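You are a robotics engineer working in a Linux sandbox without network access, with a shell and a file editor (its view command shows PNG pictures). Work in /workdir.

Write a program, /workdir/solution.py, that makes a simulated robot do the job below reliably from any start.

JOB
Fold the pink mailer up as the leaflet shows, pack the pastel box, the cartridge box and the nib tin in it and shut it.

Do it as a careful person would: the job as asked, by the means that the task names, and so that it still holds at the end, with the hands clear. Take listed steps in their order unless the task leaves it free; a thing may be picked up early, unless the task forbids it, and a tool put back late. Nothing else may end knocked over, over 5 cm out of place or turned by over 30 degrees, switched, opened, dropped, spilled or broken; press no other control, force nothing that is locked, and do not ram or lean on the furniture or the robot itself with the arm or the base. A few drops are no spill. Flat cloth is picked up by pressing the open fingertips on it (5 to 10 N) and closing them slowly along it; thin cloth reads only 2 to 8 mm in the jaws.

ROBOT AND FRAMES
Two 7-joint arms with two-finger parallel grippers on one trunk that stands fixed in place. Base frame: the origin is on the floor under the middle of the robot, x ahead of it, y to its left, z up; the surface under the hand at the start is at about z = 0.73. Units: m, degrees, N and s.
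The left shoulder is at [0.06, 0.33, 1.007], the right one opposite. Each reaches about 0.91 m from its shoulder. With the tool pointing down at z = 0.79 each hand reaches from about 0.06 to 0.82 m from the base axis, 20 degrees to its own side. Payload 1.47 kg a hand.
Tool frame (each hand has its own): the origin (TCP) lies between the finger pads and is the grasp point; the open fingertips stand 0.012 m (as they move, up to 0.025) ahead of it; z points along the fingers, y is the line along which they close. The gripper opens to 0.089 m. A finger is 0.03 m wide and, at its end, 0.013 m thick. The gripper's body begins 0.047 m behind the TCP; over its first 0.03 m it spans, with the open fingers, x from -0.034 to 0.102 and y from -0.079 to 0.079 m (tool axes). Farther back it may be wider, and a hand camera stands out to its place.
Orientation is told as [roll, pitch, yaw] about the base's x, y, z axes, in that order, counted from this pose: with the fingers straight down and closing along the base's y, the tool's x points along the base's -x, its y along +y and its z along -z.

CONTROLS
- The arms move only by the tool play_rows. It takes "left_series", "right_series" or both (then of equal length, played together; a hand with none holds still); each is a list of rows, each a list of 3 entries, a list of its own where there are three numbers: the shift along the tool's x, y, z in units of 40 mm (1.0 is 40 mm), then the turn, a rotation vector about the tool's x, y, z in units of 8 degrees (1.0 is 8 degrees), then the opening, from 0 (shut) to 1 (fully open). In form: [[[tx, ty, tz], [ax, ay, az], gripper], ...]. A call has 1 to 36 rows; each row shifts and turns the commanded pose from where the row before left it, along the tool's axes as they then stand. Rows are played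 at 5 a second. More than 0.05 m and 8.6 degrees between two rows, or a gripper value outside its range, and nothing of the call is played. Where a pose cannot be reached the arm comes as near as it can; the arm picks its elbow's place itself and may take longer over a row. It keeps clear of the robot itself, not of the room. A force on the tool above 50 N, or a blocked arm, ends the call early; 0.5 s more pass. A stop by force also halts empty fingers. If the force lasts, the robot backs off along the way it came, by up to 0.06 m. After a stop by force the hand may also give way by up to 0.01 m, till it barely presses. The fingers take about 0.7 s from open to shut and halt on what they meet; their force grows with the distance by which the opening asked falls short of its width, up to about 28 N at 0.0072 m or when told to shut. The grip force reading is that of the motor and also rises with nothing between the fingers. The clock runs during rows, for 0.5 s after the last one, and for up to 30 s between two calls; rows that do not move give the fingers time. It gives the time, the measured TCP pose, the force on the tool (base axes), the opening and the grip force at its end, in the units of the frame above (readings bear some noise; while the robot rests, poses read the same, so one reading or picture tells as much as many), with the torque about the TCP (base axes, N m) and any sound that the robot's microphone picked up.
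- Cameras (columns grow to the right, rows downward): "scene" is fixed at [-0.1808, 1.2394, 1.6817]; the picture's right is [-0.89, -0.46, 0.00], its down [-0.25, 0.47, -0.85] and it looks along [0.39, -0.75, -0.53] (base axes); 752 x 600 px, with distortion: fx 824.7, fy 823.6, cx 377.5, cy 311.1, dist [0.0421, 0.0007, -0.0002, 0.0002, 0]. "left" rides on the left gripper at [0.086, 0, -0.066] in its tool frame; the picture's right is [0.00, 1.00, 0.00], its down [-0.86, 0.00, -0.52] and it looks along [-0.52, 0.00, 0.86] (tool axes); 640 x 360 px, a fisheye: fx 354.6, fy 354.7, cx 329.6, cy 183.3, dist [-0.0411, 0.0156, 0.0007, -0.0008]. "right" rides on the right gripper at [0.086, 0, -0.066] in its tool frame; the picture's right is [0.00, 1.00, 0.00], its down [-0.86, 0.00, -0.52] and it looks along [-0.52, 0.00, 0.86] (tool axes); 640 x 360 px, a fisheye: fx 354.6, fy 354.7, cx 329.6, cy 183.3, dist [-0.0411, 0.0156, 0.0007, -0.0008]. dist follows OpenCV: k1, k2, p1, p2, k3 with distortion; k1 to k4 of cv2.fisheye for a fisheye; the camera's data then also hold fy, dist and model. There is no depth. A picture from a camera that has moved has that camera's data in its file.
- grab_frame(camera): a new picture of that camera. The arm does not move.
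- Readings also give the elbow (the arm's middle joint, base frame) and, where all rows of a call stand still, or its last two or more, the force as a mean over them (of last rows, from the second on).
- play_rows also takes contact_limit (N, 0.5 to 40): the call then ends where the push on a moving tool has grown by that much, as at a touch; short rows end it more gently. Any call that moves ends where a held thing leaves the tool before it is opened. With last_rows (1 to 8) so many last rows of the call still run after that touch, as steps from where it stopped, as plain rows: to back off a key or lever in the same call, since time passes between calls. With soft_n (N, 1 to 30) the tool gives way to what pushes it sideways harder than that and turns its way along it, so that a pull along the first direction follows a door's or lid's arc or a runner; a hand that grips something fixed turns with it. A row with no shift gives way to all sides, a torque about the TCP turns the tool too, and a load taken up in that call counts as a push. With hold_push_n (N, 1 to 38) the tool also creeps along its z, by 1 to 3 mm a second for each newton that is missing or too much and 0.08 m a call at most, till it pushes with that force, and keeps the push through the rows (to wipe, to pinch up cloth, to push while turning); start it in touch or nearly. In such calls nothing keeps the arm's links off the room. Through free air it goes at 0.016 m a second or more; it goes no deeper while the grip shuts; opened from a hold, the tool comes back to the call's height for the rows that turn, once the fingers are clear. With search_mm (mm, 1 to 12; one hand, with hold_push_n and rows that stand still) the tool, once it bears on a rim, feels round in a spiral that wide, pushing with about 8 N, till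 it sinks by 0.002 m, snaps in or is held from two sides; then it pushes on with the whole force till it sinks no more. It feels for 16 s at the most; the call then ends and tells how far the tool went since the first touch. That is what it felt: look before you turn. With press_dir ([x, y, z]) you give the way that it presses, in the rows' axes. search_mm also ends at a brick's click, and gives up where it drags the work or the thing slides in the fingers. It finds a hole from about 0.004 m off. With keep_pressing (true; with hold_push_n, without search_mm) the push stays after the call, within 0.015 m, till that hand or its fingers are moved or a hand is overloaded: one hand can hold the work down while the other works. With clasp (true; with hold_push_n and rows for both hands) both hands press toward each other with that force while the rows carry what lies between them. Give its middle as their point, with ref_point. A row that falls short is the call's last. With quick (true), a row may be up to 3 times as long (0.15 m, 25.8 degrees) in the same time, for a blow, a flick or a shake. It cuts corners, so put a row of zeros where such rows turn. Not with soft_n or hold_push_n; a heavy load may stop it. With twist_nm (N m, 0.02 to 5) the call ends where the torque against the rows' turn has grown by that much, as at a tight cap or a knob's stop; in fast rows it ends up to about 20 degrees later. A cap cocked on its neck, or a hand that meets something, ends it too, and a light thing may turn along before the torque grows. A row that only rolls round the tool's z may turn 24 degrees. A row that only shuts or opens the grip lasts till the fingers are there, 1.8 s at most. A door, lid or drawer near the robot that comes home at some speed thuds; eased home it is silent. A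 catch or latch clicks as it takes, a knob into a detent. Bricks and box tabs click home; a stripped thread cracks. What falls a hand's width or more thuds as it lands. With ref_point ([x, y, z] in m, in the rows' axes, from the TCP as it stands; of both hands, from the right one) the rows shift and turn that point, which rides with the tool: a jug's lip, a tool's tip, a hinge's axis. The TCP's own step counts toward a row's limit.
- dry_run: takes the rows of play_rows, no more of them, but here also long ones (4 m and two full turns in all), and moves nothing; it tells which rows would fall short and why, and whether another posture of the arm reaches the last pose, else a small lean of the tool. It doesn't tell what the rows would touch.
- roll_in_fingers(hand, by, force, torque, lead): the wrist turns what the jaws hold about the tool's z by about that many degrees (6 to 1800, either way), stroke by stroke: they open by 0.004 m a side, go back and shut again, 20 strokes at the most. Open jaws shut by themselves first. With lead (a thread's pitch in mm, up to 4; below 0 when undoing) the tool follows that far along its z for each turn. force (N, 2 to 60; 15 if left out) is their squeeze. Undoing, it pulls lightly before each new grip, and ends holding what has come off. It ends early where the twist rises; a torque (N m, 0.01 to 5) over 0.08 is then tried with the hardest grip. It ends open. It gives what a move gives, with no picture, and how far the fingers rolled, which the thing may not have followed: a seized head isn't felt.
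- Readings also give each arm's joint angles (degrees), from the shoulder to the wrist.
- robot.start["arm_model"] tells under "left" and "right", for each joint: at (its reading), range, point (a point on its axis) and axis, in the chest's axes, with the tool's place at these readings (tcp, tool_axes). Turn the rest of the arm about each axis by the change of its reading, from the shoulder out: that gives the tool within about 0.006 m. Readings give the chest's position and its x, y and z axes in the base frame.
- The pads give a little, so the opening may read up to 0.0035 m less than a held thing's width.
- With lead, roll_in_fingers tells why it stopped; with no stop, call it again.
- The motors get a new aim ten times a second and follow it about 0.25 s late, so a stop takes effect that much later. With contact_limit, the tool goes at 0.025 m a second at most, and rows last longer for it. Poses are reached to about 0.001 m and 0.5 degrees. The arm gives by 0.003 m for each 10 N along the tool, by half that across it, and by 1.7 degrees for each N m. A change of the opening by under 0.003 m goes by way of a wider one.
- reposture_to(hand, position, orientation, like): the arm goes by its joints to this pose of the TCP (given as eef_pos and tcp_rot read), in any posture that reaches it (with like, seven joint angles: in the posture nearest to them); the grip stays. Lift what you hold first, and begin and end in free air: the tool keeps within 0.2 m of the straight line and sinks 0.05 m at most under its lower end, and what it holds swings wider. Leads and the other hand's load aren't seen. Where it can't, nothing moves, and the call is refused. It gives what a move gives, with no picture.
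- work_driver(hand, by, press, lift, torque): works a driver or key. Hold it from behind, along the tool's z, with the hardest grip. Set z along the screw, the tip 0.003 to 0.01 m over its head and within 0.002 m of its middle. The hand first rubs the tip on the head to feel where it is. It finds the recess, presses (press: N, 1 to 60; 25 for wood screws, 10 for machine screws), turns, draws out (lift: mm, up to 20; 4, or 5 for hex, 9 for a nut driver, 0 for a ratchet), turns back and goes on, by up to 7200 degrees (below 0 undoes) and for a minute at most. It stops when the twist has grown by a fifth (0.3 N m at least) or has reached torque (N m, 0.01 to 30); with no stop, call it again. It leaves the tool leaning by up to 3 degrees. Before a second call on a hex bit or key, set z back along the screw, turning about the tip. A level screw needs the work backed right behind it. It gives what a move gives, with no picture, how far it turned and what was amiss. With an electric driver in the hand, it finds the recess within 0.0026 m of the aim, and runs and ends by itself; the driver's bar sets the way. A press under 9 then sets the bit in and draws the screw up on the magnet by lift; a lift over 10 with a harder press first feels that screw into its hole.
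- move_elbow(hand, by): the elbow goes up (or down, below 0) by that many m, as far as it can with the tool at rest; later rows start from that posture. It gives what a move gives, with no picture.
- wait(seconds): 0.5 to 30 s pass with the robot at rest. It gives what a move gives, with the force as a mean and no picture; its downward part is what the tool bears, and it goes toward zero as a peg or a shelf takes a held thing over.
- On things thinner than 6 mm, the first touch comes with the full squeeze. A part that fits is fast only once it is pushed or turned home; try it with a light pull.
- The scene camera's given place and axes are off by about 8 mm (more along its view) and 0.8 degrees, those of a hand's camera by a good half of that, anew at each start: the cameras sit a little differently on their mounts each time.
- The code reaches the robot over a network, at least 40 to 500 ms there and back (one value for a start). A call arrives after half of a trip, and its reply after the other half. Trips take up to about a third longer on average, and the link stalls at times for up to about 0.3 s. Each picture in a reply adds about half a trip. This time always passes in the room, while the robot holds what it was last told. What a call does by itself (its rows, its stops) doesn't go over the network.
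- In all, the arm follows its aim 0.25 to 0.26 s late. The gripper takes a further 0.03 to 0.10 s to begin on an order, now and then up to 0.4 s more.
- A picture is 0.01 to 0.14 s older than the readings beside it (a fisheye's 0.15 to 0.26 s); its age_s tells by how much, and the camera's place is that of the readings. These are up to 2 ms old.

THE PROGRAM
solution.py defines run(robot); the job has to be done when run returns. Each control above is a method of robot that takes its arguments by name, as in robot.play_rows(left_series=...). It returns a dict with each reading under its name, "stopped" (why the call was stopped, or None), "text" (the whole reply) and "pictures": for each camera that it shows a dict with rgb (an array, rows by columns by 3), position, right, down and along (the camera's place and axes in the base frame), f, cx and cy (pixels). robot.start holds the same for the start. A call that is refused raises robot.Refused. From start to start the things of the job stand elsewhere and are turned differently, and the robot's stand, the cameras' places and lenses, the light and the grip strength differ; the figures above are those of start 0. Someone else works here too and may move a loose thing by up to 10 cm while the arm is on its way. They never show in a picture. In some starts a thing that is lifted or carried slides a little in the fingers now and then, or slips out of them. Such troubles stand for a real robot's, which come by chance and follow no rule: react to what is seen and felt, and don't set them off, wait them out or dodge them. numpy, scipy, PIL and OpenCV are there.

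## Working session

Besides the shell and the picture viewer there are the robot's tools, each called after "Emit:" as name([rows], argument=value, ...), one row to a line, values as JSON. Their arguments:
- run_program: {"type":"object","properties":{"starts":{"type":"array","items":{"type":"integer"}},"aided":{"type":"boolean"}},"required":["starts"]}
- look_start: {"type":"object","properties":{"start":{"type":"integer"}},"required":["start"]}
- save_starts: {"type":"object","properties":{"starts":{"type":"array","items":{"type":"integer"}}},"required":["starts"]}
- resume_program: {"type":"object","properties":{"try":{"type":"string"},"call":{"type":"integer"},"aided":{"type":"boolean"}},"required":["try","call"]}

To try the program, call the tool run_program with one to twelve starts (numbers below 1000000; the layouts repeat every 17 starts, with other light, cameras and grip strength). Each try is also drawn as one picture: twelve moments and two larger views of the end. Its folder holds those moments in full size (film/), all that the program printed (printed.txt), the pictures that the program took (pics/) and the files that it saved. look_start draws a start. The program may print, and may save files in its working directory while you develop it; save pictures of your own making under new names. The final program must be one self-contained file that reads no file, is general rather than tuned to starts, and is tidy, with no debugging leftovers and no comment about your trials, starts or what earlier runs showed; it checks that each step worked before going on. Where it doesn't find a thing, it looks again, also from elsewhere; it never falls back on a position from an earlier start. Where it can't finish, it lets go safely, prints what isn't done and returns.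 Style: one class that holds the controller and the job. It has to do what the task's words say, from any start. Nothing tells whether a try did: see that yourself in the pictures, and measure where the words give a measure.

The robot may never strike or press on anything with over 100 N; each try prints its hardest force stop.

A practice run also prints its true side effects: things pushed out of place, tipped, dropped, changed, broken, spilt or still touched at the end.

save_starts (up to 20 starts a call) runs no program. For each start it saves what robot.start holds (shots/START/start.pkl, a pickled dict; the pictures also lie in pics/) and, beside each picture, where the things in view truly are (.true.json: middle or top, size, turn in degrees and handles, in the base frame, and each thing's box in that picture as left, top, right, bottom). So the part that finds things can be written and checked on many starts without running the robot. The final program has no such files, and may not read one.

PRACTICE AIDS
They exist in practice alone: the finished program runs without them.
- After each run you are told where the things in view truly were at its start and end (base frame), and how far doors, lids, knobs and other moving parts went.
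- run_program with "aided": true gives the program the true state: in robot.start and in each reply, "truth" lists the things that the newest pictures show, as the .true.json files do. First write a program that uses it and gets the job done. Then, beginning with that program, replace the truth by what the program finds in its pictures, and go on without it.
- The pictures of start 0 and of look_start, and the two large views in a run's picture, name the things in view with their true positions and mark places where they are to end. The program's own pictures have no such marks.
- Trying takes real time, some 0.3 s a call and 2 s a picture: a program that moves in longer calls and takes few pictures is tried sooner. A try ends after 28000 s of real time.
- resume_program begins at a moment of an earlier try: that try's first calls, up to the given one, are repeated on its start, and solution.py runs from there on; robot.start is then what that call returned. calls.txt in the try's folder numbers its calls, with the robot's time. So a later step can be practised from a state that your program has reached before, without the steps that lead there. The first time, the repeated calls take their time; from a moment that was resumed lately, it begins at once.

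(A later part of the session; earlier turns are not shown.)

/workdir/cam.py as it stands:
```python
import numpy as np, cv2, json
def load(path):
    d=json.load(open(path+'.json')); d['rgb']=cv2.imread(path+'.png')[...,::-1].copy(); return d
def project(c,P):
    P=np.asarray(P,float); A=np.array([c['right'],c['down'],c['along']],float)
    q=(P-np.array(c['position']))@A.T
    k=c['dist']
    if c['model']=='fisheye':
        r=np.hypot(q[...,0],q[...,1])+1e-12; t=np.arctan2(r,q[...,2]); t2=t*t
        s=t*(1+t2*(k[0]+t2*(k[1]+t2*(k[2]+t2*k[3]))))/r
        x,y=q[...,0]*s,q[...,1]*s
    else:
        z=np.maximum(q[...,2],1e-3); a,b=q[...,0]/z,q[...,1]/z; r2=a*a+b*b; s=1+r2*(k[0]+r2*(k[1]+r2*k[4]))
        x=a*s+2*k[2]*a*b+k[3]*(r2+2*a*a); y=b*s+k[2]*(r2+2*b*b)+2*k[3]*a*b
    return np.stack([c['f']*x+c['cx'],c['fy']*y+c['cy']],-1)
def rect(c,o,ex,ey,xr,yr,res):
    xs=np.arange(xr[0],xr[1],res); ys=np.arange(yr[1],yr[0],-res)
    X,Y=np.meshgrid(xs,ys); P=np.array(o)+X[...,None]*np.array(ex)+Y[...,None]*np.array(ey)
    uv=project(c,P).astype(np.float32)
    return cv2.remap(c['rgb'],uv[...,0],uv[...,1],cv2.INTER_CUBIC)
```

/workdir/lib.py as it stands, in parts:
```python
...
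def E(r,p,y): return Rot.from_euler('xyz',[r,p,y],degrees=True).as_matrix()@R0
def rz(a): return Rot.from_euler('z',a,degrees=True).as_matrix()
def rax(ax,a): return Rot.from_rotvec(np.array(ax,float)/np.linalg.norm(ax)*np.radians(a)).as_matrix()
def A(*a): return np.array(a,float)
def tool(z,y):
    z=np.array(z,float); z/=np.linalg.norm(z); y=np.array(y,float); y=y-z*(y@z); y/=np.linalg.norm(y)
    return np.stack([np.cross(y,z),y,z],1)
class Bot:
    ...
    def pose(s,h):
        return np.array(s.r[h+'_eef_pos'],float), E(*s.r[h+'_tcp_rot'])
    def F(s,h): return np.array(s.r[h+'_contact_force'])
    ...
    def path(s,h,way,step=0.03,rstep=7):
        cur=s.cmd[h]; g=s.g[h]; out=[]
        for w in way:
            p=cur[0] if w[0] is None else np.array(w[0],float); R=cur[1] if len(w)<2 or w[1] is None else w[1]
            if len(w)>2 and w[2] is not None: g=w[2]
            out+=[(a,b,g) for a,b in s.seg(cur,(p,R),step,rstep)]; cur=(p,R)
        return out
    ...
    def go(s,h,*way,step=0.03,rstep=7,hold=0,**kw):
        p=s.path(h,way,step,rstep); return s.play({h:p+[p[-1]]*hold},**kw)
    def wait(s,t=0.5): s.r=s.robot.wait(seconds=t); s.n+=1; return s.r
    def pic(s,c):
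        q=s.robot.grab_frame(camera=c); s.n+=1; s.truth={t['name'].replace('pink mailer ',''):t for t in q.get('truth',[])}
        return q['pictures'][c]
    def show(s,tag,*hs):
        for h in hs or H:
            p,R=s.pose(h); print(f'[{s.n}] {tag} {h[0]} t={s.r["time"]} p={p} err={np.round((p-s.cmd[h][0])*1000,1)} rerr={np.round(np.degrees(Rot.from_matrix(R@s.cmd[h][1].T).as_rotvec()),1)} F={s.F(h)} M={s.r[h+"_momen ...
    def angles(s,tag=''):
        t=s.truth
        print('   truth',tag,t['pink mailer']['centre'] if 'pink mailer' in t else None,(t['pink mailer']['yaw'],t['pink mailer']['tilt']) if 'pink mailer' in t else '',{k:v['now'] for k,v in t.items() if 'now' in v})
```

View /workdir/v/a.png

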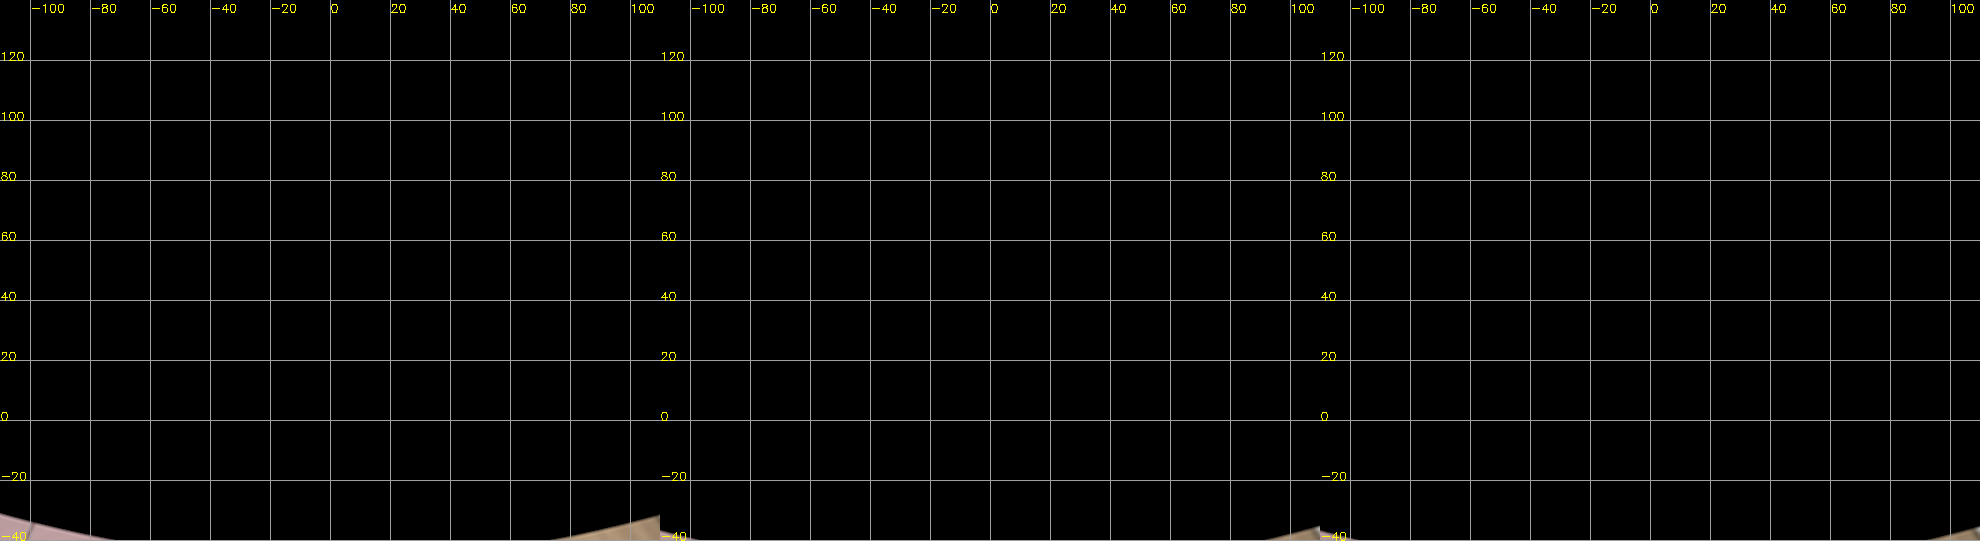

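```bash
cd /workdir; cat > solution.py <<'E'
import sys; sys.path.insert(0,'/workdir')
from lib import *
def run(robot):
    b=Bot(robot)
    b.go('right',(A(0.45,-0.24,0.87),E(0,30,0),0)); b.show('a','right')
    b.go('right',(None,None,0)); b.show('still','right')
    b.go('right',(A(0.45,-0.24,0.868),None,0)); b.show('2mm','right')
    b.go('right',(A(0.45,-0.24,0.858),None,0),step=0.002); b.show('10mm slow','right')
    b.go('right',(A(0.45,-0.10,0.90),E(0,0,0),0),step=0.01,rstep=2); b.show('slow','right')
    for i in range(3):
        b.go('right',(A(0.45,-0.10+0.01*(i+1),0.90),E(0,0,0),0),step=0.002); b.show('slow','right')
    b.go('right',(A(0.45,-0.10,0.95),E(0,0,0),0),step=0.005); b.show('slow','right')
    Rl=tool([0.0,-np.cos(np.radians(31)),-np.sin(np.radians(31))],[1,0,0])
    b.go('left',(A(0.45,0.14,1.03),Rl,1),hold=2); b.show('l','left')
    b.pic('left')
    b.go('right',(None,E(0,0,-90),0),hold=2); b.show('a','right')
    b.pic('left')
    b.go('right',(None,None,1),hold=4); b.show('a','right')
    b.pic('left')
E
```

```text
(no output)
```

Emit:
run_program(starts=[0])

```text
start 0: the program ran to its end; ended at 30 s after 15 calls; force stops 0; side effects: none; picture: runs/004_start0/film.png
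truly, at the start (base frame, m): pink mailer middle [0.336, -0.126, 0.731], turned -103.0 degrees; pastel box middle [0.499, 0.161, 0.739], turned -111.0 degrees; pink mailer inside top [0.34, -0.126, 0.733], turned -103.0 degrees; cartridge box middle [0.599, 0.105, 0.738], turned -114.0 degrees; nib tin middle [0.302, 0.188, 0.738], turned -58.0 degrees; pink mailer tuck flap middle [0.553, -0.175, 0.731], turned to -0.0 degrees (shut 90.0, open 0.0); pink mailer lid middle [0.484, -0.159, 0.731], turned to -0.0 degrees (shut 90.0, open 0.0); pink mailer right lid wing middle [0.463, -0.254, 0.731], turned to 0.0 degrees (shut 90.0, open 0.0); pink mailer left lid wing middle [0.506, -0.065, 0.731], turned to 0.0 degrees (shut 90.0, open 0.0); pink mailer back wall middle [0.411, -0.143, 0.731], turned to -0.0 degrees (shut 90.0, open 0.0); mailer leaflet middle [0.752, -0.064, 0.863], turned -92.0 degrees; pink mailer right back ear middle [0.386, -0.246, 0.731], turned to 0.0 degrees (shut 90.0, open 0.0); pink mailer left back ear middle [0.433, -0.039, 0.731], turned to 0.0 degrees (shut 90.0, open 0.0); teal art marker cap middle [0.42, 0.289, 0.74], turned 82.0 degrees; yellow art marker cap middle [0.328, 0.286, 0.74], turned 102.0 degrees; pink mailer right outer wall middle [0.31, -0.239, 0.731], turned to -0.0 degrees (shut 90.0, open 0.0)
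truly, at the end (base frame, m): pink mailer middle [0.336, -0.126, 0.731], turned -103.0 degrees; pastel box middle [0.499, 0.161, 0.739], turned -111.0 degrees; pink mailer inside top [0.34, -0.126, 0.733], turned -103.0 degrees; cartridge box middle [0.599, 0.105, 0.738], turned -114.0 degrees; nib tin middle [0.302, 0.188, 0.738], turned -58.0 degrees; pink mailer back wall middle [0.411, -0.143, 0.731], turned to -0.0 degrees (shut 90.0, open 0.0); pink mailer left back ear middle [0.433, -0.039, 0.731], turned to 0.0 degrees (shut 90.0, open 0.0); pink mailer left lid wing middle [0.506, -0.065, 0.731], turned to 0.0 degrees (shut 90.0, open 0.0); pink mailer lid middle [0.484, -0.159, 0.731], turned to -0.0 degrees (shut 90.0, open 0.0); pink mailer left outer wall middle [0.362, -0.012, 0.731], turned to -0.0 degrees (shut 90.0, open 0.0); pink mailer tuck flap middle [0.553, -0.175, 0.731], turned to -0.0 degrees (shut 90.0, open 0.0); pink mailer left wall top middle [0.369, 0.018, 0.731], turned to -0.0 degrees (shut 90.0, open 0.0); pink mailer right lid wing middle [0.463, -0.254, 0.731], turned to 0.0 degrees (shut 90.0, open 0.0); pink mailer right back ear middle [0.386, -0.246, 0.731], turned to 0.0 degrees (shut 90.0, open 0.0); pink mailer left inner wall middle [0.376, 0.047, 0.731], turned to -0.0 degrees (shut 90.0, open 0.0); pink mailer front wall middle [0.262, -0.108, 0.731], turned to 0.0 degrees (shut 90.0, open 0.0)
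truly, parts that move: pink mailer tuck flap turns from 90 (shut) to 0 (open) degrees: -0 at the start, -0 to -0 on the way, -0 at the end; pink mailer lid turns from 90 (shut) to 0 (open) degrees: -0 at the start, -0 to -0 on the way, -0 at the end; pink mailer right lid wing turns from 90 (shut) to 0 (open) degrees: 0 at the start, 0 to 0 on the way, 0 at the end; pink mailer left lid wing turns from 90 (shut) to 0 (open) degrees: 0 at the start, 0 to 0 on the way, 0 at the end; pink mailer back wall turns from 90 (shut) to 0 (open) degrees: -0 at the start, -0 to -0 on the way, -0 at the end; pink mailer right back ear turns from 90 (shut) to 0 (open) degrees: 0 at the start, 0 to 0 on the way, 0 at the end; pink mailer left back ear turns from 90 (shut) to 0 (open) degrees: 0 at the start, 0 to 0 on the way, 0 at the end; pink mailer right outer wall turns from 90 (shut) to 0 (open) degrees: -0 at the start, -0 to -0 on the way, -0 at the end
[1] a r t=1.8 p=[ 0.4479 -0.2363  0.8706] err=[-2.1  3.7  0.6] rerr=[ 0.2 -0.1  0. ] F=[-1.   0.9  0.9] M=[-0.03, -0.03, 0.02] gap=0.0
[2] still r t=2.8 p=[ 0.4484 -0.2373  0.8703] err=[-1.6  2.7  0.3] rerr=[-0.  -0.2 -0. ] F=[-0.3  0.1 -0.3] M=[0.0, -0.03, -0.01] gap=0.0
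[3] 2mm r t=3.9 p=[ 0.4488 -0.2384  0.8682] err=[-1.2  1.6  0.2] rerr=[-0.  -0.1 -0. ] F=[ 0.9 -0.5  0.2] M=[0.0, 0.0, -0.04] gap=0.0
[4] 10mm slow r t=5.8 p=[ 0.4497 -0.2402  0.859 ] err=[-0.3 -0.2  1. ] rerr=[ 0.1 -0.1 -0. ] F=[-0.5  0.4  0.9] M=[-0.04, 0.02, 0.04] gap=0.0
[5] slow r t=9.6 p=[ 0.4511 -0.1008  0.899 ] err=[ 1.1 -0.8 -1. ] rerr=[ 0.1 -0.  -0. ] F=[-0.5 -0.3 -0.2] M=[0.02, 0.05, 0.0] gap=0.0
[6] slow r t=11.5 p=[ 0.4507 -0.0914  0.8998] err=[ 0.7 -1.4 -0.2] rerr=[0.1 0.  0.1] F=[-0.4 -0.3  0. ] M=[-0.02, -0.02, -0.01] gap=0.0
[7] slow r t=13.4 p=[ 0.4499 -0.0809  0.8998] err=[-0.1 -0.9 -0.2] rerr=[0.1 0.  0.1] F=[-0.1  0.4  0.4] M=[-0.02, -0.02, -0.02] gap=0.0
[8] slow r t=15.2 p=[ 0.4505 -0.0706  0.9011] err=[ 0.5 -0.6  1.1] rerr=[0.1 0.  0.1] F=[0.7 0.4 0.4] M=[0.0, 0.03, -0.02] gap=0.0
[9] slow r t=18.5 p=[ 0.4503 -0.1012  0.9511] err=[ 0.3 -1.2  1.1] rerr=[0.2 0.  0.1] F=[ 0.2  0.  -0.1] M=[0.0, -0.02, 0.03] gap=0.0
[10] l l t=21.9 p=[0.4423 0.1521 1.0351] err=[-7.7 12.1  5.1] rerr=[11.6 11.6 20.2] F=[ 0.5 -0.5  0.2] M=[0.01, -0.01, -0.01] gap=0.0887
[12] a r t=26.2 p=[ 0.4495 -0.1011  0.9504] err=[-0.5 -1.1  0.4] rerr=[-0.2  0.2 -0. ] F=[ 0.6 -0.1 -0.7] M=[0.01, 0.0, 0.0] gap=0.0
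[14] a r t=29.8 p=[ 0.4496 -0.1011  0.9504] err=[-0.4 -1.1  0.4] rerr=[-0.2  0.2 -0. ] F=[-0.3 -0.6  0.8] M=[-0.04, 0.0, 0.0] gap=0.0889
```

```bash
cd /workdir; python3 -c "
from cam import *
import glob
f=sorted(glob.glob('runs/004_start0/pics/0*_left.png'))[1:]
ims=[]
for n,o in zip(f,[(0.4503,-0.1012,0.9511),(0.4495,-0.1011,0.9504),(0.4495,-0.1011,0.9504)]):
    c=load(n[:-4]); print(c['position'],c['along']); im=rect(c,o,[1,0,0],[0,0,1],(-0.11,0.11),(-0.04,0.16),1/3000)[...,::-1].copy()
    im=(255*(im/255.)**0.55).astype(np.uint8)
    for x in range(-100,110,20):
        u=int((x+110)*3); cv2.line(im,(u,0),(u,1200),(160,160,160),1); cv2.putText(im,str(x),(u,12),0,0.4,(0,255,255))
    for y in range(-40,160,20):
        v=int((160-y)*3); cv2.line(im,(0,v),(1400,v),(160,160,160),1); cv2.putText(im,str(y),(0,v),0,0.4,(0,255,255))
    ims.append(im)
cv2.imwrite('v/a.png',np.hstack(ims))
"
```

```text
[0.4002, 0.2519, 1.0207] [0.3197, -0.9195, -0.2287]
[0.4003, 0.2519, 1.0209] [0.3193, -0.9195, -0.2293]
[0.4003, 0.2519, 1.0209] [0.3193, -0.9195, -0.2293]
```

View /workdir/v/a.png

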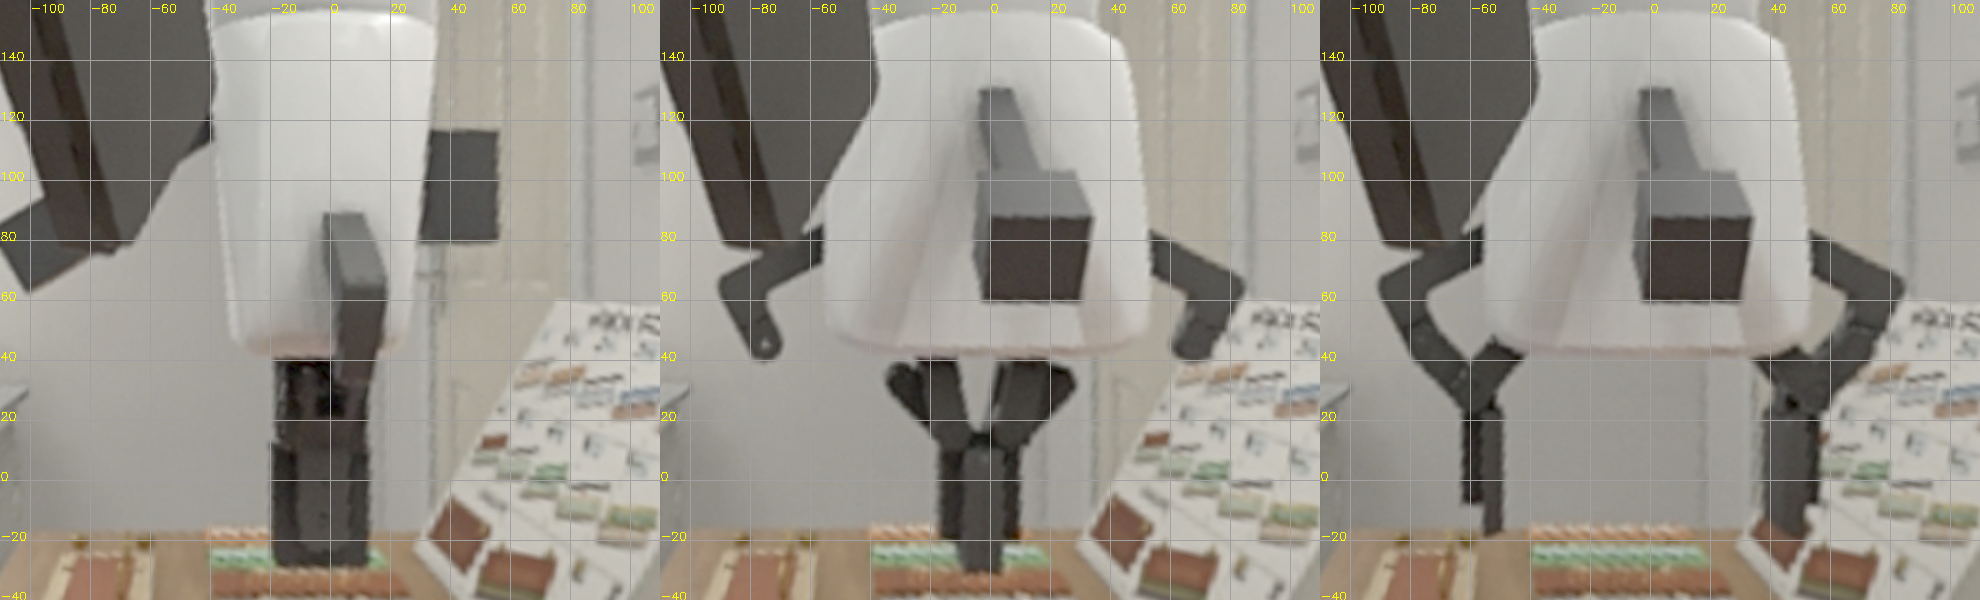

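```bash
cd /workdir; cat > solution.py <<'E'
import sys; sys.path.insert(0,'/workdir')
from lib import *
O=A(0.336,-0.126,0.73); RM=rz(-103)
def W(x,y,z): return O+RM@A(x,y,z)/1000
def D(*v): return RM@A(*v)
def run(robot):
    b=Bot(robot)
    Rr=rax(D(0,1,0),25)@tool([0,0,-1],D(-1,0,0))
    def tcp(tip,R): return tip-R[:,2]*0.025
    Rl=tool([0,0,-1],D(0,1,0))
    print(Rr,Rl)
    b.go('right',(tcp(W(60,25,100),Rr),Rr,0),(tcp(W(60,25,15),Rr),Rr,0),step=0.02,hold=2); b.show('r','right')
    b.go('right',(tcp(W(60,25,-5),Rr),Rr,0),step=0.001,contact_limit=4); b.show('touch','right'); print(b.r['text'][-300:])
    b.wait(); b.show('w','right')
    p=b.cmd['right'][0]
    b.go('right',(p-A(0,0,0.003),),step=0.001,hold=2); b.show('press','right')
    b.go('left',(tcp(W(-55,-116,150),Rl),Rl,0),(tcp(W(-55,-116,12),Rl),Rl,0),step=0.02,hold=2); b.show('l','left')
    b.go('left',(tcp(W(-55,-116,-5),Rl),Rl,0),step=0.001,contact_limit=3); b.show('touch','left')
    b.wait(); b.show('w','left')
    b.pic('left'); b.angles()
E
```

```text
(no output)
```

Emit:
run_program(starts=[0], aided=true)

```text
start 0: the program ran to its end; ended at 23 s after 8 calls; force stops 0; side effects: post box is still touched; picture: runs/005_start0/film.png
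truly, at the start (base frame, m): pink mailer middle [0.336, -0.126, 0.731], turned -103.0 degrees; pastel box middle [0.499, 0.161, 0.739], turned -111.0 degrees; pink mailer inside top [0.34, -0.126, 0.733], turned -103.0 degrees; cartridge box middle [0.599, 0.105, 0.738], turned -114.0 degrees; nib tin middle [0.302, 0.188, 0.738], turned -58.0 degrees; pink mailer tuck flap middle [0.553, -0.175, 0.731], turned to -0.0 degrees (shut 90.0, open 0.0); pink mailer lid middle [0.484, -0.159, 0.731], turned to -0.0 degrees (shut 90.0, open 0.0); pink mailer right lid wing middle [0.463, -0.254, 0.731], turned to 0.0 degrees (shut 90.0, open 0.0); pink mailer left lid wing middle [0.506, -0.065, 0.731], turned to 0.0 degrees (shut 90.0, open 0.0); pink mailer back wall middle [0.411, -0.143, 0.731], turned to -0.0 degrees (shut 90.0, open 0.0); mailer leaflet middle [0.752, -0.064, 0.863], turned -92.0 degrees; pink mailer right back ear middle [0.386, -0.246, 0.731], turned to 0.0 degrees (shut 90.0, open 0.0); pink mailer left back ear middle [0.433, -0.039, 0.731], turned to 0.0 degrees (shut 90.0, open 0.0); teal art marker cap middle [0.42, 0.289, 0.74], turned 82.0 degrees; yellow art marker cap middle [0.328, 0.286, 0.74], turned 102.0 degrees; pink mailer right outer wall middle [0.31, -0.239, 0.731], turned to -0.0 degrees (shut 90.0, open 0.0)
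truly, at the end (base frame, m): pink mailer middle [0.336, -0.126, 0.731], turned -103.0 degrees; pastel box middle [0.499, 0.161, 0.739], turned -111.0 degrees; pink mailer inside top [0.34, -0.126, 0.733], turned -103.0 degrees; cartridge box middle [0.599, 0.105, 0.738], turned -114.0 degrees; nib tin middle [0.302, 0.188, 0.738], turned -58.0 degrees; pink mailer right outer wall middle [0.31, -0.239, 0.732], turned to 0.0 degrees (shut 90.0, open 0.0); pink mailer right back ear middle [0.386, -0.246, 0.732], turned to 0.0 degrees (shut 90.0, open 0.0); pink mailer left front ear middle [0.287, -0.005, 0.732], turned to -0.0 degrees (shut 90.0, open 0.0); pink mailer front wall middle [0.262, -0.108, 0.732], turned to 0.0 degrees (shut 90.0, open 0.0); pink mailer right wall top middle [0.304, -0.269, 0.732], turned to -0.0 degrees (shut 90.0, open 0.0); pink mailer back wall middle [0.411, -0.143, 0.732], turned to 0.0 degrees (shut 90.0, open 0.0); pink mailer right front ear middle [0.239, -0.212, 0.732], turned to 0.0 degrees (shut 90.0, open 0.0); pink mailer right inner wall middle [0.297, -0.298, 0.732], turned to -0.0 degrees (shut 90.0, open 0.0); pink mailer right lid wing middle [0.463, -0.254, 0.732], turned to 0.0 degrees (shut 90.0, open 0.0); pink mailer left outer wall middle [0.362, -0.012, 0.732], turned to 0.0 degrees (shut 90.0, open 0.0); pink mailer lid middle [0.484, -0.159, 0.732], turned to -0.0 degrees (shut 90.0, open 0.0)
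truly, parts that move: pink mailer tuck flap turns from 90 (shut) to 0 (open) degrees: -0 at the start, -0 to -0 on the way, -0 at the end; pink mailer lid turns from 90 (shut) to 0 (open) degrees: -0 at the start, -0 to -0 on the way, -0 at the end; pink mailer right lid wing turns from 90 (shut) to 0 (open) degrees: 0 at the start, 0 to 0 on the way, 0 at the end; pink mailer left lid wing turns from 90 (shut) to 0 (open) degrees: 0 at the start, 0 to 0 on the way, 0 at the end; pink mailer back wall turns from 90 (shut) to 0 (open) degrees: -0 at the start, -0 to -0 on the way, 0 at the end; pink mailer right back ear turns from 90 (shut) to 0 (open) degrees: 0 at the start, 0 to 0 on the way, 0 at the end; pink mailer left back ear turns from 90 (shut) to 0 (open) degrees: 0 at the start, 0 to 0 on the way, -0 at the end; pink mailer right outer wall turns from 90 (shut) to 0 (open) degrees: -0 at the start, -0 to -0 on the way, 0 at the end
[[-0.9744  0.2039  0.0951]
 [ 0.225   0.8831  0.4118]
 [-0.      0.4226 -0.9063]] [[ 0.225   0.9744  0.    ]
 [ 0.9744 -0.225   0.    ]
 [ 0.      0.     -1.    ]]
[1] r r t=4.6 p=[ 0.3435 -0.1995  0.7686] err=[-1.   0.9  0.9] rerr=[-0.2  0.   0.2] F=[ 0.1 -0.6  0.1] M=[-0.02, 0.02, -0.03] gap=0.0
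  STOP stopped in row 13 (right hand): the force on the tool changed by as much as was asked; the commanded pose now lies on the row's line, as far along as the tool got
[2] touch r t=8.2 p=[ 0.3444 -0.2002  0.758 ] err=[0. 0. 0.] rerr=[0. 0. 0.] F=[-0.7 -0.7  1.5] M=[-0.01, -0.03, 0.0] gap=0.0
ut the tool's z of: [110.0, -70.0]
chest position: [-0.0001, -0.0, 1.007]
chest axes: [[1.0, 0.0, 0.0], [0.0, 1.0, 0.0], [0.0, 0.0, 1.0]]
stopped in row 13 (right hand): the force on the tool changed by as much as was asked; the commanded pose now lies on the row's line, as far along as the tool got
[3] w r t=9.5 p=[ 0.3444 -0.2002  0.7581] err=[0.  0.  0.1] rerr=[0. 0. 0.] F=[ 0.9 -1.3  1.8] M=[-0.05, 0.03, 0.06] gap=0.0
[4] press r t=11.3 p=[ 0.3444 -0.2001  0.7575] err=[0.  0.1 2.5] rerr=[0. 0. 0.] F=[-1.  -1.3 10.3] M=[-0.02, 0.0, 0.01] gap=0.0
[5] l l t=17.4 p=[ 0.2346 -0.045   0.7665] err=[-0.7  1.3 -0.5] rerr=[-0.1  0.2  0.1] F=[-0.2 -0.2  1.2] M=[-0.02, 0.0, 0.03] gap=0.0
  STOP stopped in row 14 (left hand): the force on the tool changed by as much as was asked; the commanded pose now lies on the row's line, as far along as the tool got
[6] touch l t=21.0 p=[ 0.235  -0.0469  0.7544] err=[0. 0. 0.] rerr=[0. 0. 0.] F=[0.1 0.3 0.9] M=[0.03, -0.04, 0.03] gap=0.0
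[7] w l t=22.4 p=[ 0.235  -0.0469  0.7544] err=[0. 0. 0.] rerr=[-0.1  0.  -0. ] F=[-0.3 -0.2  0.2] M=[0.01, 0.02, 0.0] gap=0.0
   truth  [0.336, -0.126, 0.731] (-103.0, 0) {'right outer wall': 0.0, 'right back ear': 0.0, 'left front ear': -0.0, 'front wall': 0.0, 'right wall top': -0.0, 'back wall': 0.0, 'right front ear': 0.0, 'right inner wall': -0.0, 'right lid wing': 0.0, 'left outer wall': 0.0, 'lid': -0.0}
```

```bash
cd /workdir; cat > solution.py <<'E'
import sys; sys.path.insert(0,'/workdir')
from lib import *
O=A(0.336,-0.126,0.73); RM=rz(-103)
def W(x,y,z): return O+RM@A(x,y,z)/1000
def D(*v): return RM@A(*v)
def M(p): return RM.T@(p-O)*1000
def run(robot):
    b=Bot(robot)
    Rl=tool([0,0,-1],D(0,1,0))
    def tcp(tip,R): return tip-R[:,2]*0.0244
    b.go('left',(tcp(W(-55,-116,0.8),Rl),Rl,0),step=0.001)
    b.go('left',(tcp(W(-55,-104,0.8),Rl),Rl,0),step=0.001,contact_limit=2); b.show('edge'); y=M(b.pose('left')[0])[1]; print(y)
    def arc(a): 
        r=55-min(a,15)/15*1.5-0.4; a=np.radians(a)
        return (tcp(W(-55,y+55-r*np.cos(a),0.8+r*np.sin(a)),Rl),Rl,0)
    b.go('left',*[arc(a) for a in range(0,21,2)],hold=1); b.show('20')
    b.pic('left'); b.angles()
    b.go('left',*[arc(a) for a in range(22,47,3)],hold=1); b.show('46')
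    b.pic('left'); b.angles()
    b.go('left',(tcp(W(-55,-130,40),Rl),),step=0.005,hold=1); b.show('off')
    b.pic('left'); b.angles()
E
```

```text
(no output)
```

Emit:
resume_program(try="005_start0", call=7, aided=true)

```text
start 0: the program ran to its end; ended at 36 s after 8 calls; force stops 0; side effects: post box is still touched; picture: runs/006_start0/film.png
truly, at the start (base frame, m): pink mailer middle [0.336, -0.126, 0.731], turned -103.0 degrees; pastel box middle [0.499, 0.161, 0.739], turned -111.0 degrees; pink mailer inside top [0.34, -0.126, 0.733], turned -103.0 degrees; cartridge box middle [0.599, 0.105, 0.738], turned -114.0 degrees; nib tin middle [0.302, 0.188, 0.738], turned -58.0 degrees; pink mailer tuck flap middle [0.553, -0.175, 0.731], turned to -0.0 degrees (shut 90.0, open 0.0); pink mailer lid middle [0.484, -0.159, 0.731], turned to -0.0 degrees (shut 90.0, open 0.0); pink mailer right lid wing middle [0.463, -0.254, 0.731], turned to 0.0 degrees (shut 90.0, open 0.0); pink mailer left lid wing middle [0.506, -0.065, 0.731], turned to 0.0 degrees (shut 90.0, open 0.0); pink mailer back wall middle [0.411, -0.143, 0.731], turned to -0.0 degrees (shut 90.0, open 0.0); mailer leaflet middle [0.752, -0.064, 0.863], turned -92.0 degrees; pink mailer right back ear middle [0.386, -0.246, 0.731], turned to 0.0 degrees (shut 90.0, open 0.0); pink mailer left back ear middle [0.433, -0.039, 0.731], turned to 0.0 degrees (shut 90.0, open 0.0); teal art marker cap middle [0.42, 0.289, 0.74], turned 82.0 degrees; yellow art marker cap middle [0.328, 0.286, 0.74], turned 102.0 degrees; pink mailer right outer wall middle [0.31, -0.239, 0.731], turned to -0.0 degrees (shut 90.0, open 0.0)
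truly, at the end (base frame, m): pink mailer middle [0.336, -0.125, 0.731], turned -103.0 degrees; pastel box middle [0.499, 0.161, 0.739], turned -111.0 degrees; pink mailer inside top [0.34, -0.126, 0.733], turned -103.0 degrees; cartridge box middle [0.599, 0.105, 0.738], turned -114.0 degrees; nib tin middle [0.302, 0.188, 0.738], turned -58.0 degrees; pink mailer right outer wall middle [0.31, -0.239, 0.732], turned to 0.0 degrees (shut 90.0, open 0.0); pink mailer right back ear middle [0.386, -0.246, 0.732], turned to 0.0 degrees (shut 90.0, open 0.0); pink mailer right wall top middle [0.304, -0.269, 0.732], turned to -0.0 degrees (shut 90.0, open 0.0); pink mailer back wall middle [0.411, -0.143, 0.732], turned to 0.0 degrees (shut 90.0, open 0.0); pink mailer left front ear middle [0.287, -0.005, 0.732], turned to 0.0 degrees (shut 90.0, open 0.0); pink mailer front wall middle [0.262, -0.108, 0.732], turned to -0.0 degrees (shut 90.0, open 0.0); pink mailer right front ear middle [0.24, -0.212, 0.732], turned to 0.0 degrees (shut 90.0, open 0.0); pink mailer right inner wall middle [0.297, -0.298, 0.732], turned to -0.0 degrees (shut 90.0, open 0.0); pink mailer right lid wing middle [0.463, -0.254, 0.732], turned to 0.0 degrees (shut 90.0, open 0.0); pink mailer lid middle [0.484, -0.159, 0.732], turned to -0.0 degrees (shut 90.0, open 0.0); pink mailer left outer wall middle [0.362, -0.012, 0.732], turned to 0.0 degrees (shut 90.0, open 0.0)
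truly, parts that move: pink mailer tuck flap turns from 90 (shut) to 0 (open) degrees: -0 at the start, -0 to -0 on the way, -0 at the end; pink mailer lid turns from 90 (shut) to 0 (open) degrees: -0 at the start, -0 to -0 on the way, -0 at the end; pink mailer right lid wing turns from 90 (shut) to 0 (open) degrees: 0 at the start, 0 to 0 on the way, 0 at the end; pink mailer left lid wing turns from 90 (shut) to 0 (open) degrees: 0 at the start, 0 to 0 on the way, 0 at the end; pink mailer back wall turns from 90 (shut) to 0 (open) degrees: -0 at the start, -0 to -0 on the way, 0 at the end; pink mailer right back ear turns from 90 (shut) to 0 (open) degrees: 0 at the start, 0 to 0 on the way, 0 at the end; pink mailer left back ear turns from 90 (shut) to 0 (open) degrees: 0 at the start, 0 to 0 on the way, -0 at the end; pink mailer right outer wall turns from 90 (shut) to 0 (open) degrees: -0 at the start, -0 to -0 on the way, 0 at the end
  STOP stopped in row 6 (left hand): the force on the tool changed by as much as was asked; the commanded pose now lies on the row's line, as far along as the tool got
[2] edge l t=25.1 p=[ 0.2383 -0.0478  0.7567] err=[0. 0. 0.] rerr=[0. 0. 0.] F=[ 1.3 -0.7  0.9] M=[0.0, -0.02, -0.04] gap=0.0002
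[2] edge r t=25.1 p=[ 0.3445 -0.2002  0.7581] err=[0.  0.  0.2] rerr=[0. 0. 0.] F=[1.1 1.2 1.2] M=[0.03, 0.0, 0.03] gap=0.0
-112.78712777920772
[3] 20 l t=28.4 p=[ 0.2441 -0.0477  0.7734] err=[0.7 0.5 0. ] rerr=[-0.1  0.   0. ] F=[-0.2  0.1  0.9] M=[-0.02, 0.01, 0.04] gap=0.0002
[3] 20 r t=28.4 p=[ 0.3445 -0.2002  0.7581] err=[0.  0.  0.2] rerr=[0. 0. 0.] F=[0.7 0.8 0.6] M=[0.01, -0.02, 0.0] gap=0.0
   truth  [0.336, -0.125, 0.731] (-103.0, 0) {'right outer wall': 0.0, 'right back ear': 0.0, 'left front ear': 0.0, 'front wall': -0.0, 'right wall top': -0.0, 'back wall': 0.0, 'right front ear': 0.0, 'right inner wall': -0.0, 'left outer wall': 0.0, 'right lid wing': 0.0, 'left wall top': -0.0}
[5] 46 l t=31.8 p=[ 0.2563 -0.0502  0.793 ] err=[ 0.2  0.9 -0.4] rerr=[-0.1  0.   0.1] F=[-0.5  0.  -0.2] M=[-0.01, 0.05, 0.0] gap=0.0002
[5] 46 r t=31.8 p=[ 0.3445 -0.2002  0.7581] err=[0.  0.  0.2] rerr=[0. 0. 0.] F=[ 0.7 -0.3  0.6] M=[-0.03, 0.0, 0.0] gap=0.0
   truth  [0.336, -0.125, 0.731] (-103.0, 0) {'right outer wall': 0.0, 'right back ear': 0.0, 'left front ear': 0.0, 'right wall top': -0.0, 'front wall': -0.0, 'back wall': 0.0, 'right front ear': 0.0, 'right inner wall': -0.0, 'left outer wall': 0.0, 'right lid wing': 0.0, 'left wall top': -0.0}
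[7] off l t=35.0 p=[ 0.2214 -0.0439  0.7943] err=[-0.3 -0.7 -0.1] rerr=[-0.1  0.   0. ] F=[-0.5 -0.3  0.4] M=[-0.01, 0.01, -0.01] gap=0.0002
[7] off r t=35.0 p=[ 0.3445 -0.2002  0.7581] err=[0.  0.  0.2] rerr=[0. 0. 0.] F=[-1.   0.6  0.6] M=[-0.02, -0.01, 0.03] gap=0.0
   truth  [0.336, -0.125, 0.731] (-103.0, 0) {'right outer wall': 0.0, 'right back ear': 0.0, 'right wall top': -0.0, 'back wall': 0.0, 'left front ear': 0.0, 'front wall': -0.0, 'right front ear': 0.0, 'right inner wall': -0.0, 'right lid wing': 0.0, 'lid': -0.0, 'left outer wall': 0.0}
```

```bash
cd /workdir; cat > solution.py <<'E'
import sys; sys.path.insert(0,'/workdir')
from lib import *
O=A(0.336,-0.126,0.73); RM=rz(-103)
def W(x,y,z): return O+RM@A(x,y,z)/1000
def D(*v): return RM@A(*v)
def M(p): return RM.T@(p-O)*1000
def run(robot):
    b=Bot(robot)
    Rl=tool([0,0,-1],D(0,1,0))
    def tcp(tip,R): return tip-R[:,2]*0.0244
    def sh(t):
        p,R=b.pose('left'); print(t,'tip',np.round(M(p+R[:,2]*0.0244),1),'F',np.round(RM.T@b.F('left'),1),'hold',np.round(RM.T@b.F('right'),1))
    b.go('right',(None,),hold=5,hold_push_n=12,keep_pressing=True,press_dir=list(b.cmd['right'][1].T@A(0,0,-1))); sh('hold'); print(b.r['text'][-200:])
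    for y in (-114,-112,-110,-108):
        b.go('left',(tcp(W(-55,y,0.),Rl),Rl,0),step=0.001,hold=1); sh(y)
    y=-108
    def arc(a): 
        r=55; a=np.radians(a)
        return (tcp(W(-55,y+55-r*np.cos(a),r*np.sin(a)),Rl),Rl,0)
    b.go('left',*[arc(a) for a in range(0,11,2)],hold=1); sh('10')
    b.go('left',*[arc(a) for a in range(12,21,2)],hold=1); sh('20')
    b.pic('left'); b.angles()
    b.go('left',*[arc(a) for a in range(22,47,3)],hold=1); sh('46')
    b.pic('left'); b.angles()
    b.go('left',(tcp(W(-55,-130,40),Rl),),step=0.005,hold=1); sh('off')
    b.pic('left'); b.angles()
E
python3 - <<'E'
import re
s=open('/workdir/lib.py').read()
s=s.replace("{k:v['now'] for k,v in t.items() if 'now' in v})","{''.join(w[0] for w in k.split()):round(v['now']) for k,v in sorted(t.items()) if 'now' in v and abs(v['now'])>=0.5})")
open('/workdir/lib.py','w').write(s)
E
```

```text
(no output)
```

Emit:
resume_program(try="005_start0", call=7, aided=true)

```text
start 0: the program ran to its end; ended at 42 s after 12 calls; force stops 0; side effects: post box is still touched; picture: runs/007_start0/film.png
truly, at the start (base frame, m): pink mailer middle [0.336, -0.126, 0.731], turned -103.0 degrees; pastel box middle [0.499, 0.161, 0.739], turned -111.0 degrees; pink mailer inside top [0.34, -0.126, 0.733], turned -103.0 degrees; cartridge box middle [0.599, 0.105, 0.738], turned -114.0 degrees; nib tin middle [0.302, 0.188, 0.738], turned -58.0 degrees; pink mailer tuck flap middle [0.553, -0.175, 0.731], turned to -0.0 degrees (shut 90.0, open 0.0); pink mailer lid middle [0.484, -0.159, 0.731], turned to -0.0 degrees (shut 90.0, open 0.0); pink mailer right lid wing middle [0.463, -0.254, 0.731], turned to 0.0 degrees (shut 90.0, open 0.0); pink mailer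 left lid wing middle [0.506, -0.065, 0.731], turned to 0.0 degrees (shut 90.0, open 0.0); pink mailer back wall middle [0.411, -0.143, 0.731], turned to -0.0 degrees (shut 90.0, open 0.0); mailer leaflet middle [0.752, -0.064, 0.863], turned -92.0 degrees; pink mailer right back ear middle [0.386, -0.246, 0.731], turned to 0.0 degrees (shut 90.0, open 0.0); pink mailer left back ear middle [0.433, -0.039, 0.731], turned to 0.0 degrees (shut 90.0, open 0.0); teal art marker cap middle [0.42, 0.289, 0.74], turned 82.0 degrees; yellow art marker cap middle [0.328, 0.286, 0.74], turned 102.0 degrees; pink mailer right outer wall middle [0.31, -0.239, 0.731], turned to -0.0 degrees (shut 90.0, open 0.0)
truly, at the end (base frame, m): pink mailer middle [0.336, -0.125, 0.731], turned -103.0 degrees; pastel box middle [0.499, 0.161, 0.739], turned -111.0 degrees; pink mailer inside top [0.34, -0.126, 0.733], turned -103.0 degrees; cartridge box middle [0.599, 0.105, 0.738], turned -114.0 degrees; nib tin middle [0.302, 0.188, 0.738], turned -58.0 degrees; pink mailer right outer wall middle [0.311, -0.238, 0.731], turned to 0.0 degrees (shut 90.0, open 0.0); pink mailer right back ear middle [0.386, -0.246, 0.732], turned to 0.0 degrees (shut 90.0, open 0.0); pink mailer right wall top middle [0.304, -0.268, 0.732], turned to -0.0 degrees (shut 90.0, open 0.0); pink mailer back wall middle [0.411, -0.142, 0.731], turned to 0.0 degrees (shut 90.0, open 0.0); pink mailer left front ear middle [0.287, -0.005, 0.732], turned to -0.0 degrees (shut 90.0, open 0.0); pink mailer front wall middle [0.262, -0.108, 0.732], turned to -0.0 degrees (shut 90.0, open 0.0); pink mailer right front ear middle [0.24, -0.212, 0.731], turned to 0.0 degrees (shut 90.0, open 0.0); pink mailer right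 inner wall middle [0.297, -0.298, 0.732], turned to -0.0 degrees (shut 90.0, open 0.0); pink mailer right lid wing middle [0.463, -0.254, 0.731], turned to 0.0 degrees (shut 90.0, open 0.0); pink mailer lid middle [0.484, -0.159, 0.732], turned to -0.0 degrees (shut 90.0, open 0.0); pink mailer left outer wall middle [0.362, -0.012, 0.732], turned to 0.0 degrees (shut 90.0, open 0.0)
truly, parts that move: pink mailer tuck flap turns from 90 (shut) to 0 (open) degrees: -0 at the start, -0 to -0 on the way, -0 at the end; pink mailer lid turns from 90 (shut) to 0 (open) degrees: -0 at the start, -0 to -0 on the way, -0 at the end; pink mailer right lid wing turns from 90 (shut) to 0 (open) degrees: 0 at the start, 0 to 0 on the way, 0 at the end; pink mailer left lid wing turns from 90 (shut) to 0 (open) degrees: 0 at the start, 0 to 0 on the way, 0 at the end; pink mailer back wall turns from 90 (shut) to 0 (open) degrees: -0 at the start, -0 to -0 on the way, 0 at the end; pink mailer right back ear turns from 90 (shut) to 0 (open) degrees: 0 at the start, 0 to 0 on the way, 0 at the end; pink mailer left back ear turns from 90 (shut) to 0 (open) degrees: 0 at the start, 0 to 0 on the way, 0 at the end; pink mailer right outer wall turns from 90 (shut) to 0 (open) degrees: -0 at the start, -0 to -0 on the way, 0 at the end
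hold tip [ -55.2 -115.9    0.1] F [-0.  -0.3 -0.3] hold [ 2.6 -1.4 11.7]
: [0.122, -0.5489, 1.1963]
right joints allow a turn about the tool's z of: [120.0, -70.0]
chest position: [-0.0003, -0.0, 1.007]
chest axes: [[1.0, 0.0, 0.0002], [0.0, 1.0, 0.0], [-0.0002, 0.0, 1.0]]
-114 tip [ -54.7 -114.5    0.8] F [-0.7 -0.6  1. ] hold [ 2.8 -0.4 11.8]
-112 tip [ -54.3 -113.6    1.7] F [-0.8 -1.2  3.1] hold [ 2.8 -1.4 11. ]
-110 tip [ -54.7 -111.2    2.6] F [ 0.9 -1.6  1.6] hold [ 2.5  0.1 11.2]
-108 tip [ -54.4 -110.3    2.4] F [-0.8 -3.4  5.4] hold [ 2.6 -0.4 11.7]
10 tip [ -54.9 -108.    11. ] F [-0.4 -0.2  0.4] hold [ 3.  -1.1 11. ]
20 tip [ -55.4 -105.1   20.5] F [-0.5  0.5  0.4] hold [ 3.  -0.9 11.3]
   truth  [0.336, -0.125, 0.731] (-103.0, 0) {}
46 tip [-54.4 -91.   41.1] F [-0.1 -1.  -0.3] hold [ 2.5 -0.  11.7]
   truth  [0.336, -0.125, 0.731] (-103.0, 0) {}
off tip [ -54.2 -130.6   40.7] F [ 0.1  0.2 -0.8] hold [ 1.6  0.4 11.7]
   truth  [0.336, -0.125, 0.731] (-103.0, 0) {}
```

```bash
cd /workdir; cat > solution.py <<'E'
import sys; sys.path.insert(0,'/workdir')
from lib import *
O=A(0.336,-0.1255,0.73); RM=rz(-103)
def W(x,y,z): return O+RM@A(x,y,z)/1000
def D(*v): return RM@A(*v)
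def M(p): return RM.T@(p-O)*1000
def run(robot):
    b=Bot(robot)
    def tcp(tip,R): return tip-R[:,2]*0.0244
    def sh(t):
        p,R=b.pose('left'); print(t,'tip',np.round(M(p+R[:,2]*0.0244),1),'F',np.round(RM.T@A(*b.r['left_mean force']),1))
    b.go('right',(None,),hold=5,hold_push_n=12,keep_pressing=True,press_dir=list(b.cmd['right'][1].T@A(0,0,-1)))
    b.go('left',(b.cmd['left'][0]+A(0,0,0.05),))
    for Rl,xs in ((tool([0,0,-1],D(-1,0,0)),range(-222,-203,2)),(tool([0,0,-1],D(0,1,0)),range(-226,-211,2))):
        b.go('left',(tcp(W(xs[0],28,30),Rl),Rl,0),step=0.02,hold=2)
        for x in xs:
            b.go('left',(tcp(W(x,28,7),Rl),Rl,0),step=0.004,hold=1)
            b.go('left',(tcp(W(x,28,-1.5),Rl),Rl,0),step=0.002,hold=3); sh(x)
            b.go('left',(tcp(W(x,28,7),Rl),Rl,0),step=0.004)
E
```

```text
(no output)
```

Emit:
resume_program(try="005_start0", call=7)

```text
start 0: the program ran to its end; ended at 128 s after 58 calls; force stops 0; side effects: post box is still touched; picture: runs/008_start0/film.png
truly, at the start (base frame, m): pink mailer middle [0.336, -0.126, 0.731], turned -103.0 degrees; pastel box middle [0.499, 0.161, 0.739], turned -111.0 degrees; pink mailer inside top [0.34, -0.126, 0.733], turned -103.0 degrees; cartridge box middle [0.599, 0.105, 0.738], turned -114.0 degrees; nib tin middle [0.302, 0.188, 0.738], turned -58.0 degrees; pink mailer tuck flap middle [0.553, -0.175, 0.731], turned to -0.0 degrees (shut 90.0, open 0.0); pink mailer lid middle [0.484, -0.159, 0.731], turned to -0.0 degrees (shut 90.0, open 0.0); pink mailer right lid wing middle [0.463, -0.254, 0.731], turned to 0.0 degrees (shut 90.0, open 0.0); pink mailer left lid wing middle [0.506, -0.065, 0.731], turned to 0.0 degrees (shut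 90.0, open 0.0); pink mailer back wall middle [0.411, -0.143, 0.731], turned to -0.0 degrees (shut 90.0, open 0.0); mailer leaflet middle [0.752, -0.064, 0.863], turned -92.0 degrees; pink mailer right back ear middle [0.386, -0.246, 0.731], turned to 0.0 degrees (shut 90.0, open 0.0); pink mailer left back ear middle [0.433, -0.039, 0.731], turned to 0.0 degrees (shut 90.0, open 0.0); teal art marker cap middle [0.42, 0.289, 0.74], turned 82.0 degrees; yellow art marker cap middle [0.328, 0.286, 0.74], turned 102.0 degrees; pink mailer right outer wall middle [0.31, -0.239, 0.731], turned to -0.0 degrees (shut 90.0, open 0.0)
truly, at the end (base frame, m): pink mailer middle [0.337, -0.125, 0.731], turned -103.0 degrees; pastel box middle [0.499, 0.161, 0.739], turned -111.0 degrees; pink mailer inside top [0.34, -0.126, 0.733], turned -103.0 degrees; cartridge box middle [0.599, 0.105, 0.738], turned -114.0 degrees; nib tin middle [0.302, 0.188, 0.738], turned -58.0 degrees; pink mailer left inner wall middle [0.376, 0.047, 0.732], turned to 0.1 degrees (shut 90.0, open 0.0); pink mailer right outer wall middle [0.311, -0.238, 0.732], turned to 0.0 degrees (shut 90.0, open 0.0); pink mailer right back ear middle [0.386, -0.245, 0.732], turned to 0.0 degrees (shut 90.0, open 0.0); pink mailer left wall top middle [0.369, 0.018, 0.732], turned to -0.1 degrees (shut 90.0, open 0.0); pink mailer right wall top middle [0.304, -0.268, 0.732], turned to -0.0 degrees (shut 90.0, open 0.0); pink mailer back wall middle [0.411, -0.142, 0.732], turned to 0.1 degrees (shut 90.0, open 0.0); pink mailer left outer wall middle [0.363, -0.012, 0.732], turned to 0.0 degrees (shut 90.0, open 0.0); pink mailer right front ear middle [0.24, -0.212, 0.731], turned to 0.0 degrees (shut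 90.0, open 0.0); pink mailer left back ear middle [0.433, -0.039, 0.732], turned to -0.0 degrees (shut 90.0, open 0.0); pink mailer right inner wall middle [0.297, -0.298, 0.732], turned to -0.0 degrees (shut 90.0, open 0.0); pink mailer front wall middle [0.262, -0.108, 0.732], turned to -0.0 degrees (shut 90.0, open 0.0)
truly, parts that move: pink mailer tuck flap turns from 90 (shut) to 0 (open) degrees: -0 at the start, -0 to -0 on the way, -0 at the end; pink mailer lid turns from 90 (shut) to 0 (open) degrees: -0 at the start, -0 to -0 on the way, -0 at the end; pink mailer right lid wing turns from 90 (shut) to 0 (open) degrees: 0 at the start, 0 to 0 on the way, 0 at the end; pink mailer left lid wing turns from 90 (shut) to 0 (open) degrees: 0 at the start, 0 to 0 on the way, 0 at the end; pink mailer back wall turns from 90 (shut) to 0 (open) degrees: -0 at the start, -0 to 0.1 on the way, 0.1 at the end; pink mailer right back ear turns from 90 (shut) to 0 (open) degrees: 0 at the start, 0 to 0 on the way, 0 at the end; pink mailer left back ear turns from 90 (shut) to 0 (open) degrees: 0 at the start, 0 to 0 on the way, -0 at the end; pink mailer right outer wall turns from 90 (shut) to 0 (open) degrees: -0 at the start, -0 to -0 on the way, 0 at the end
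-222 tip [-221.3   27.6    1. ] F [ 0.2 -0.1 -0.1]
-220 tip [-219.9   28.2    1.1] F [ 0.1 -0.   0.1]
-218 tip [-218.4   28.3    1. ] F [-0.   0.1  0.2]
-216 tip [-215.3   27.8    0.6] F [-0.2  0.   0.3]
-214 tip [-214.2   27.9    0.7] F [-0.8 -0.2  0.8]
-212 tip [-211.7   28.5    2.1] F [-1.5 -1.4  4.4]
-210 tip [-210.4   28.3    2.3] F [-1.3 -1.5  4. ]
-208 tip [-206.4   28.     2.3] F [-2.5 -1.9  6.6]
-206 tip [-205.4   27.8    2.5] F [-2.1 -1.6  6.9]
-204 tip [-203.9   28.3    2.4] F [-2.5 -2.3  7. ]
-226 tip [-220.5   28.1    0. ] F [-3.5 -1.3  8.9]
-224 tip [-218.    30.     2.2] F [-2.2 -2.5 13.2]
-222 tip [-216.3   30.4    2.4] F [-3.4 -3.1 11.8]
-220 tip [-214.3   31.3    2.5] F [-5.8 -5.3 14.9]
-218 tip [-212.5   31.3    2.3] F [-4.9 -4.6 13. ]
-216 tip [-210.    32.4    2.7] F [-2.5 -4.2 12.2]
-214 tip [-208.    33.1    2.5] F [-4.4 -4.4 16.2]
-212 tip [-206.2   33.2    2.6] F [-4.1 -4.5 14.3]
```

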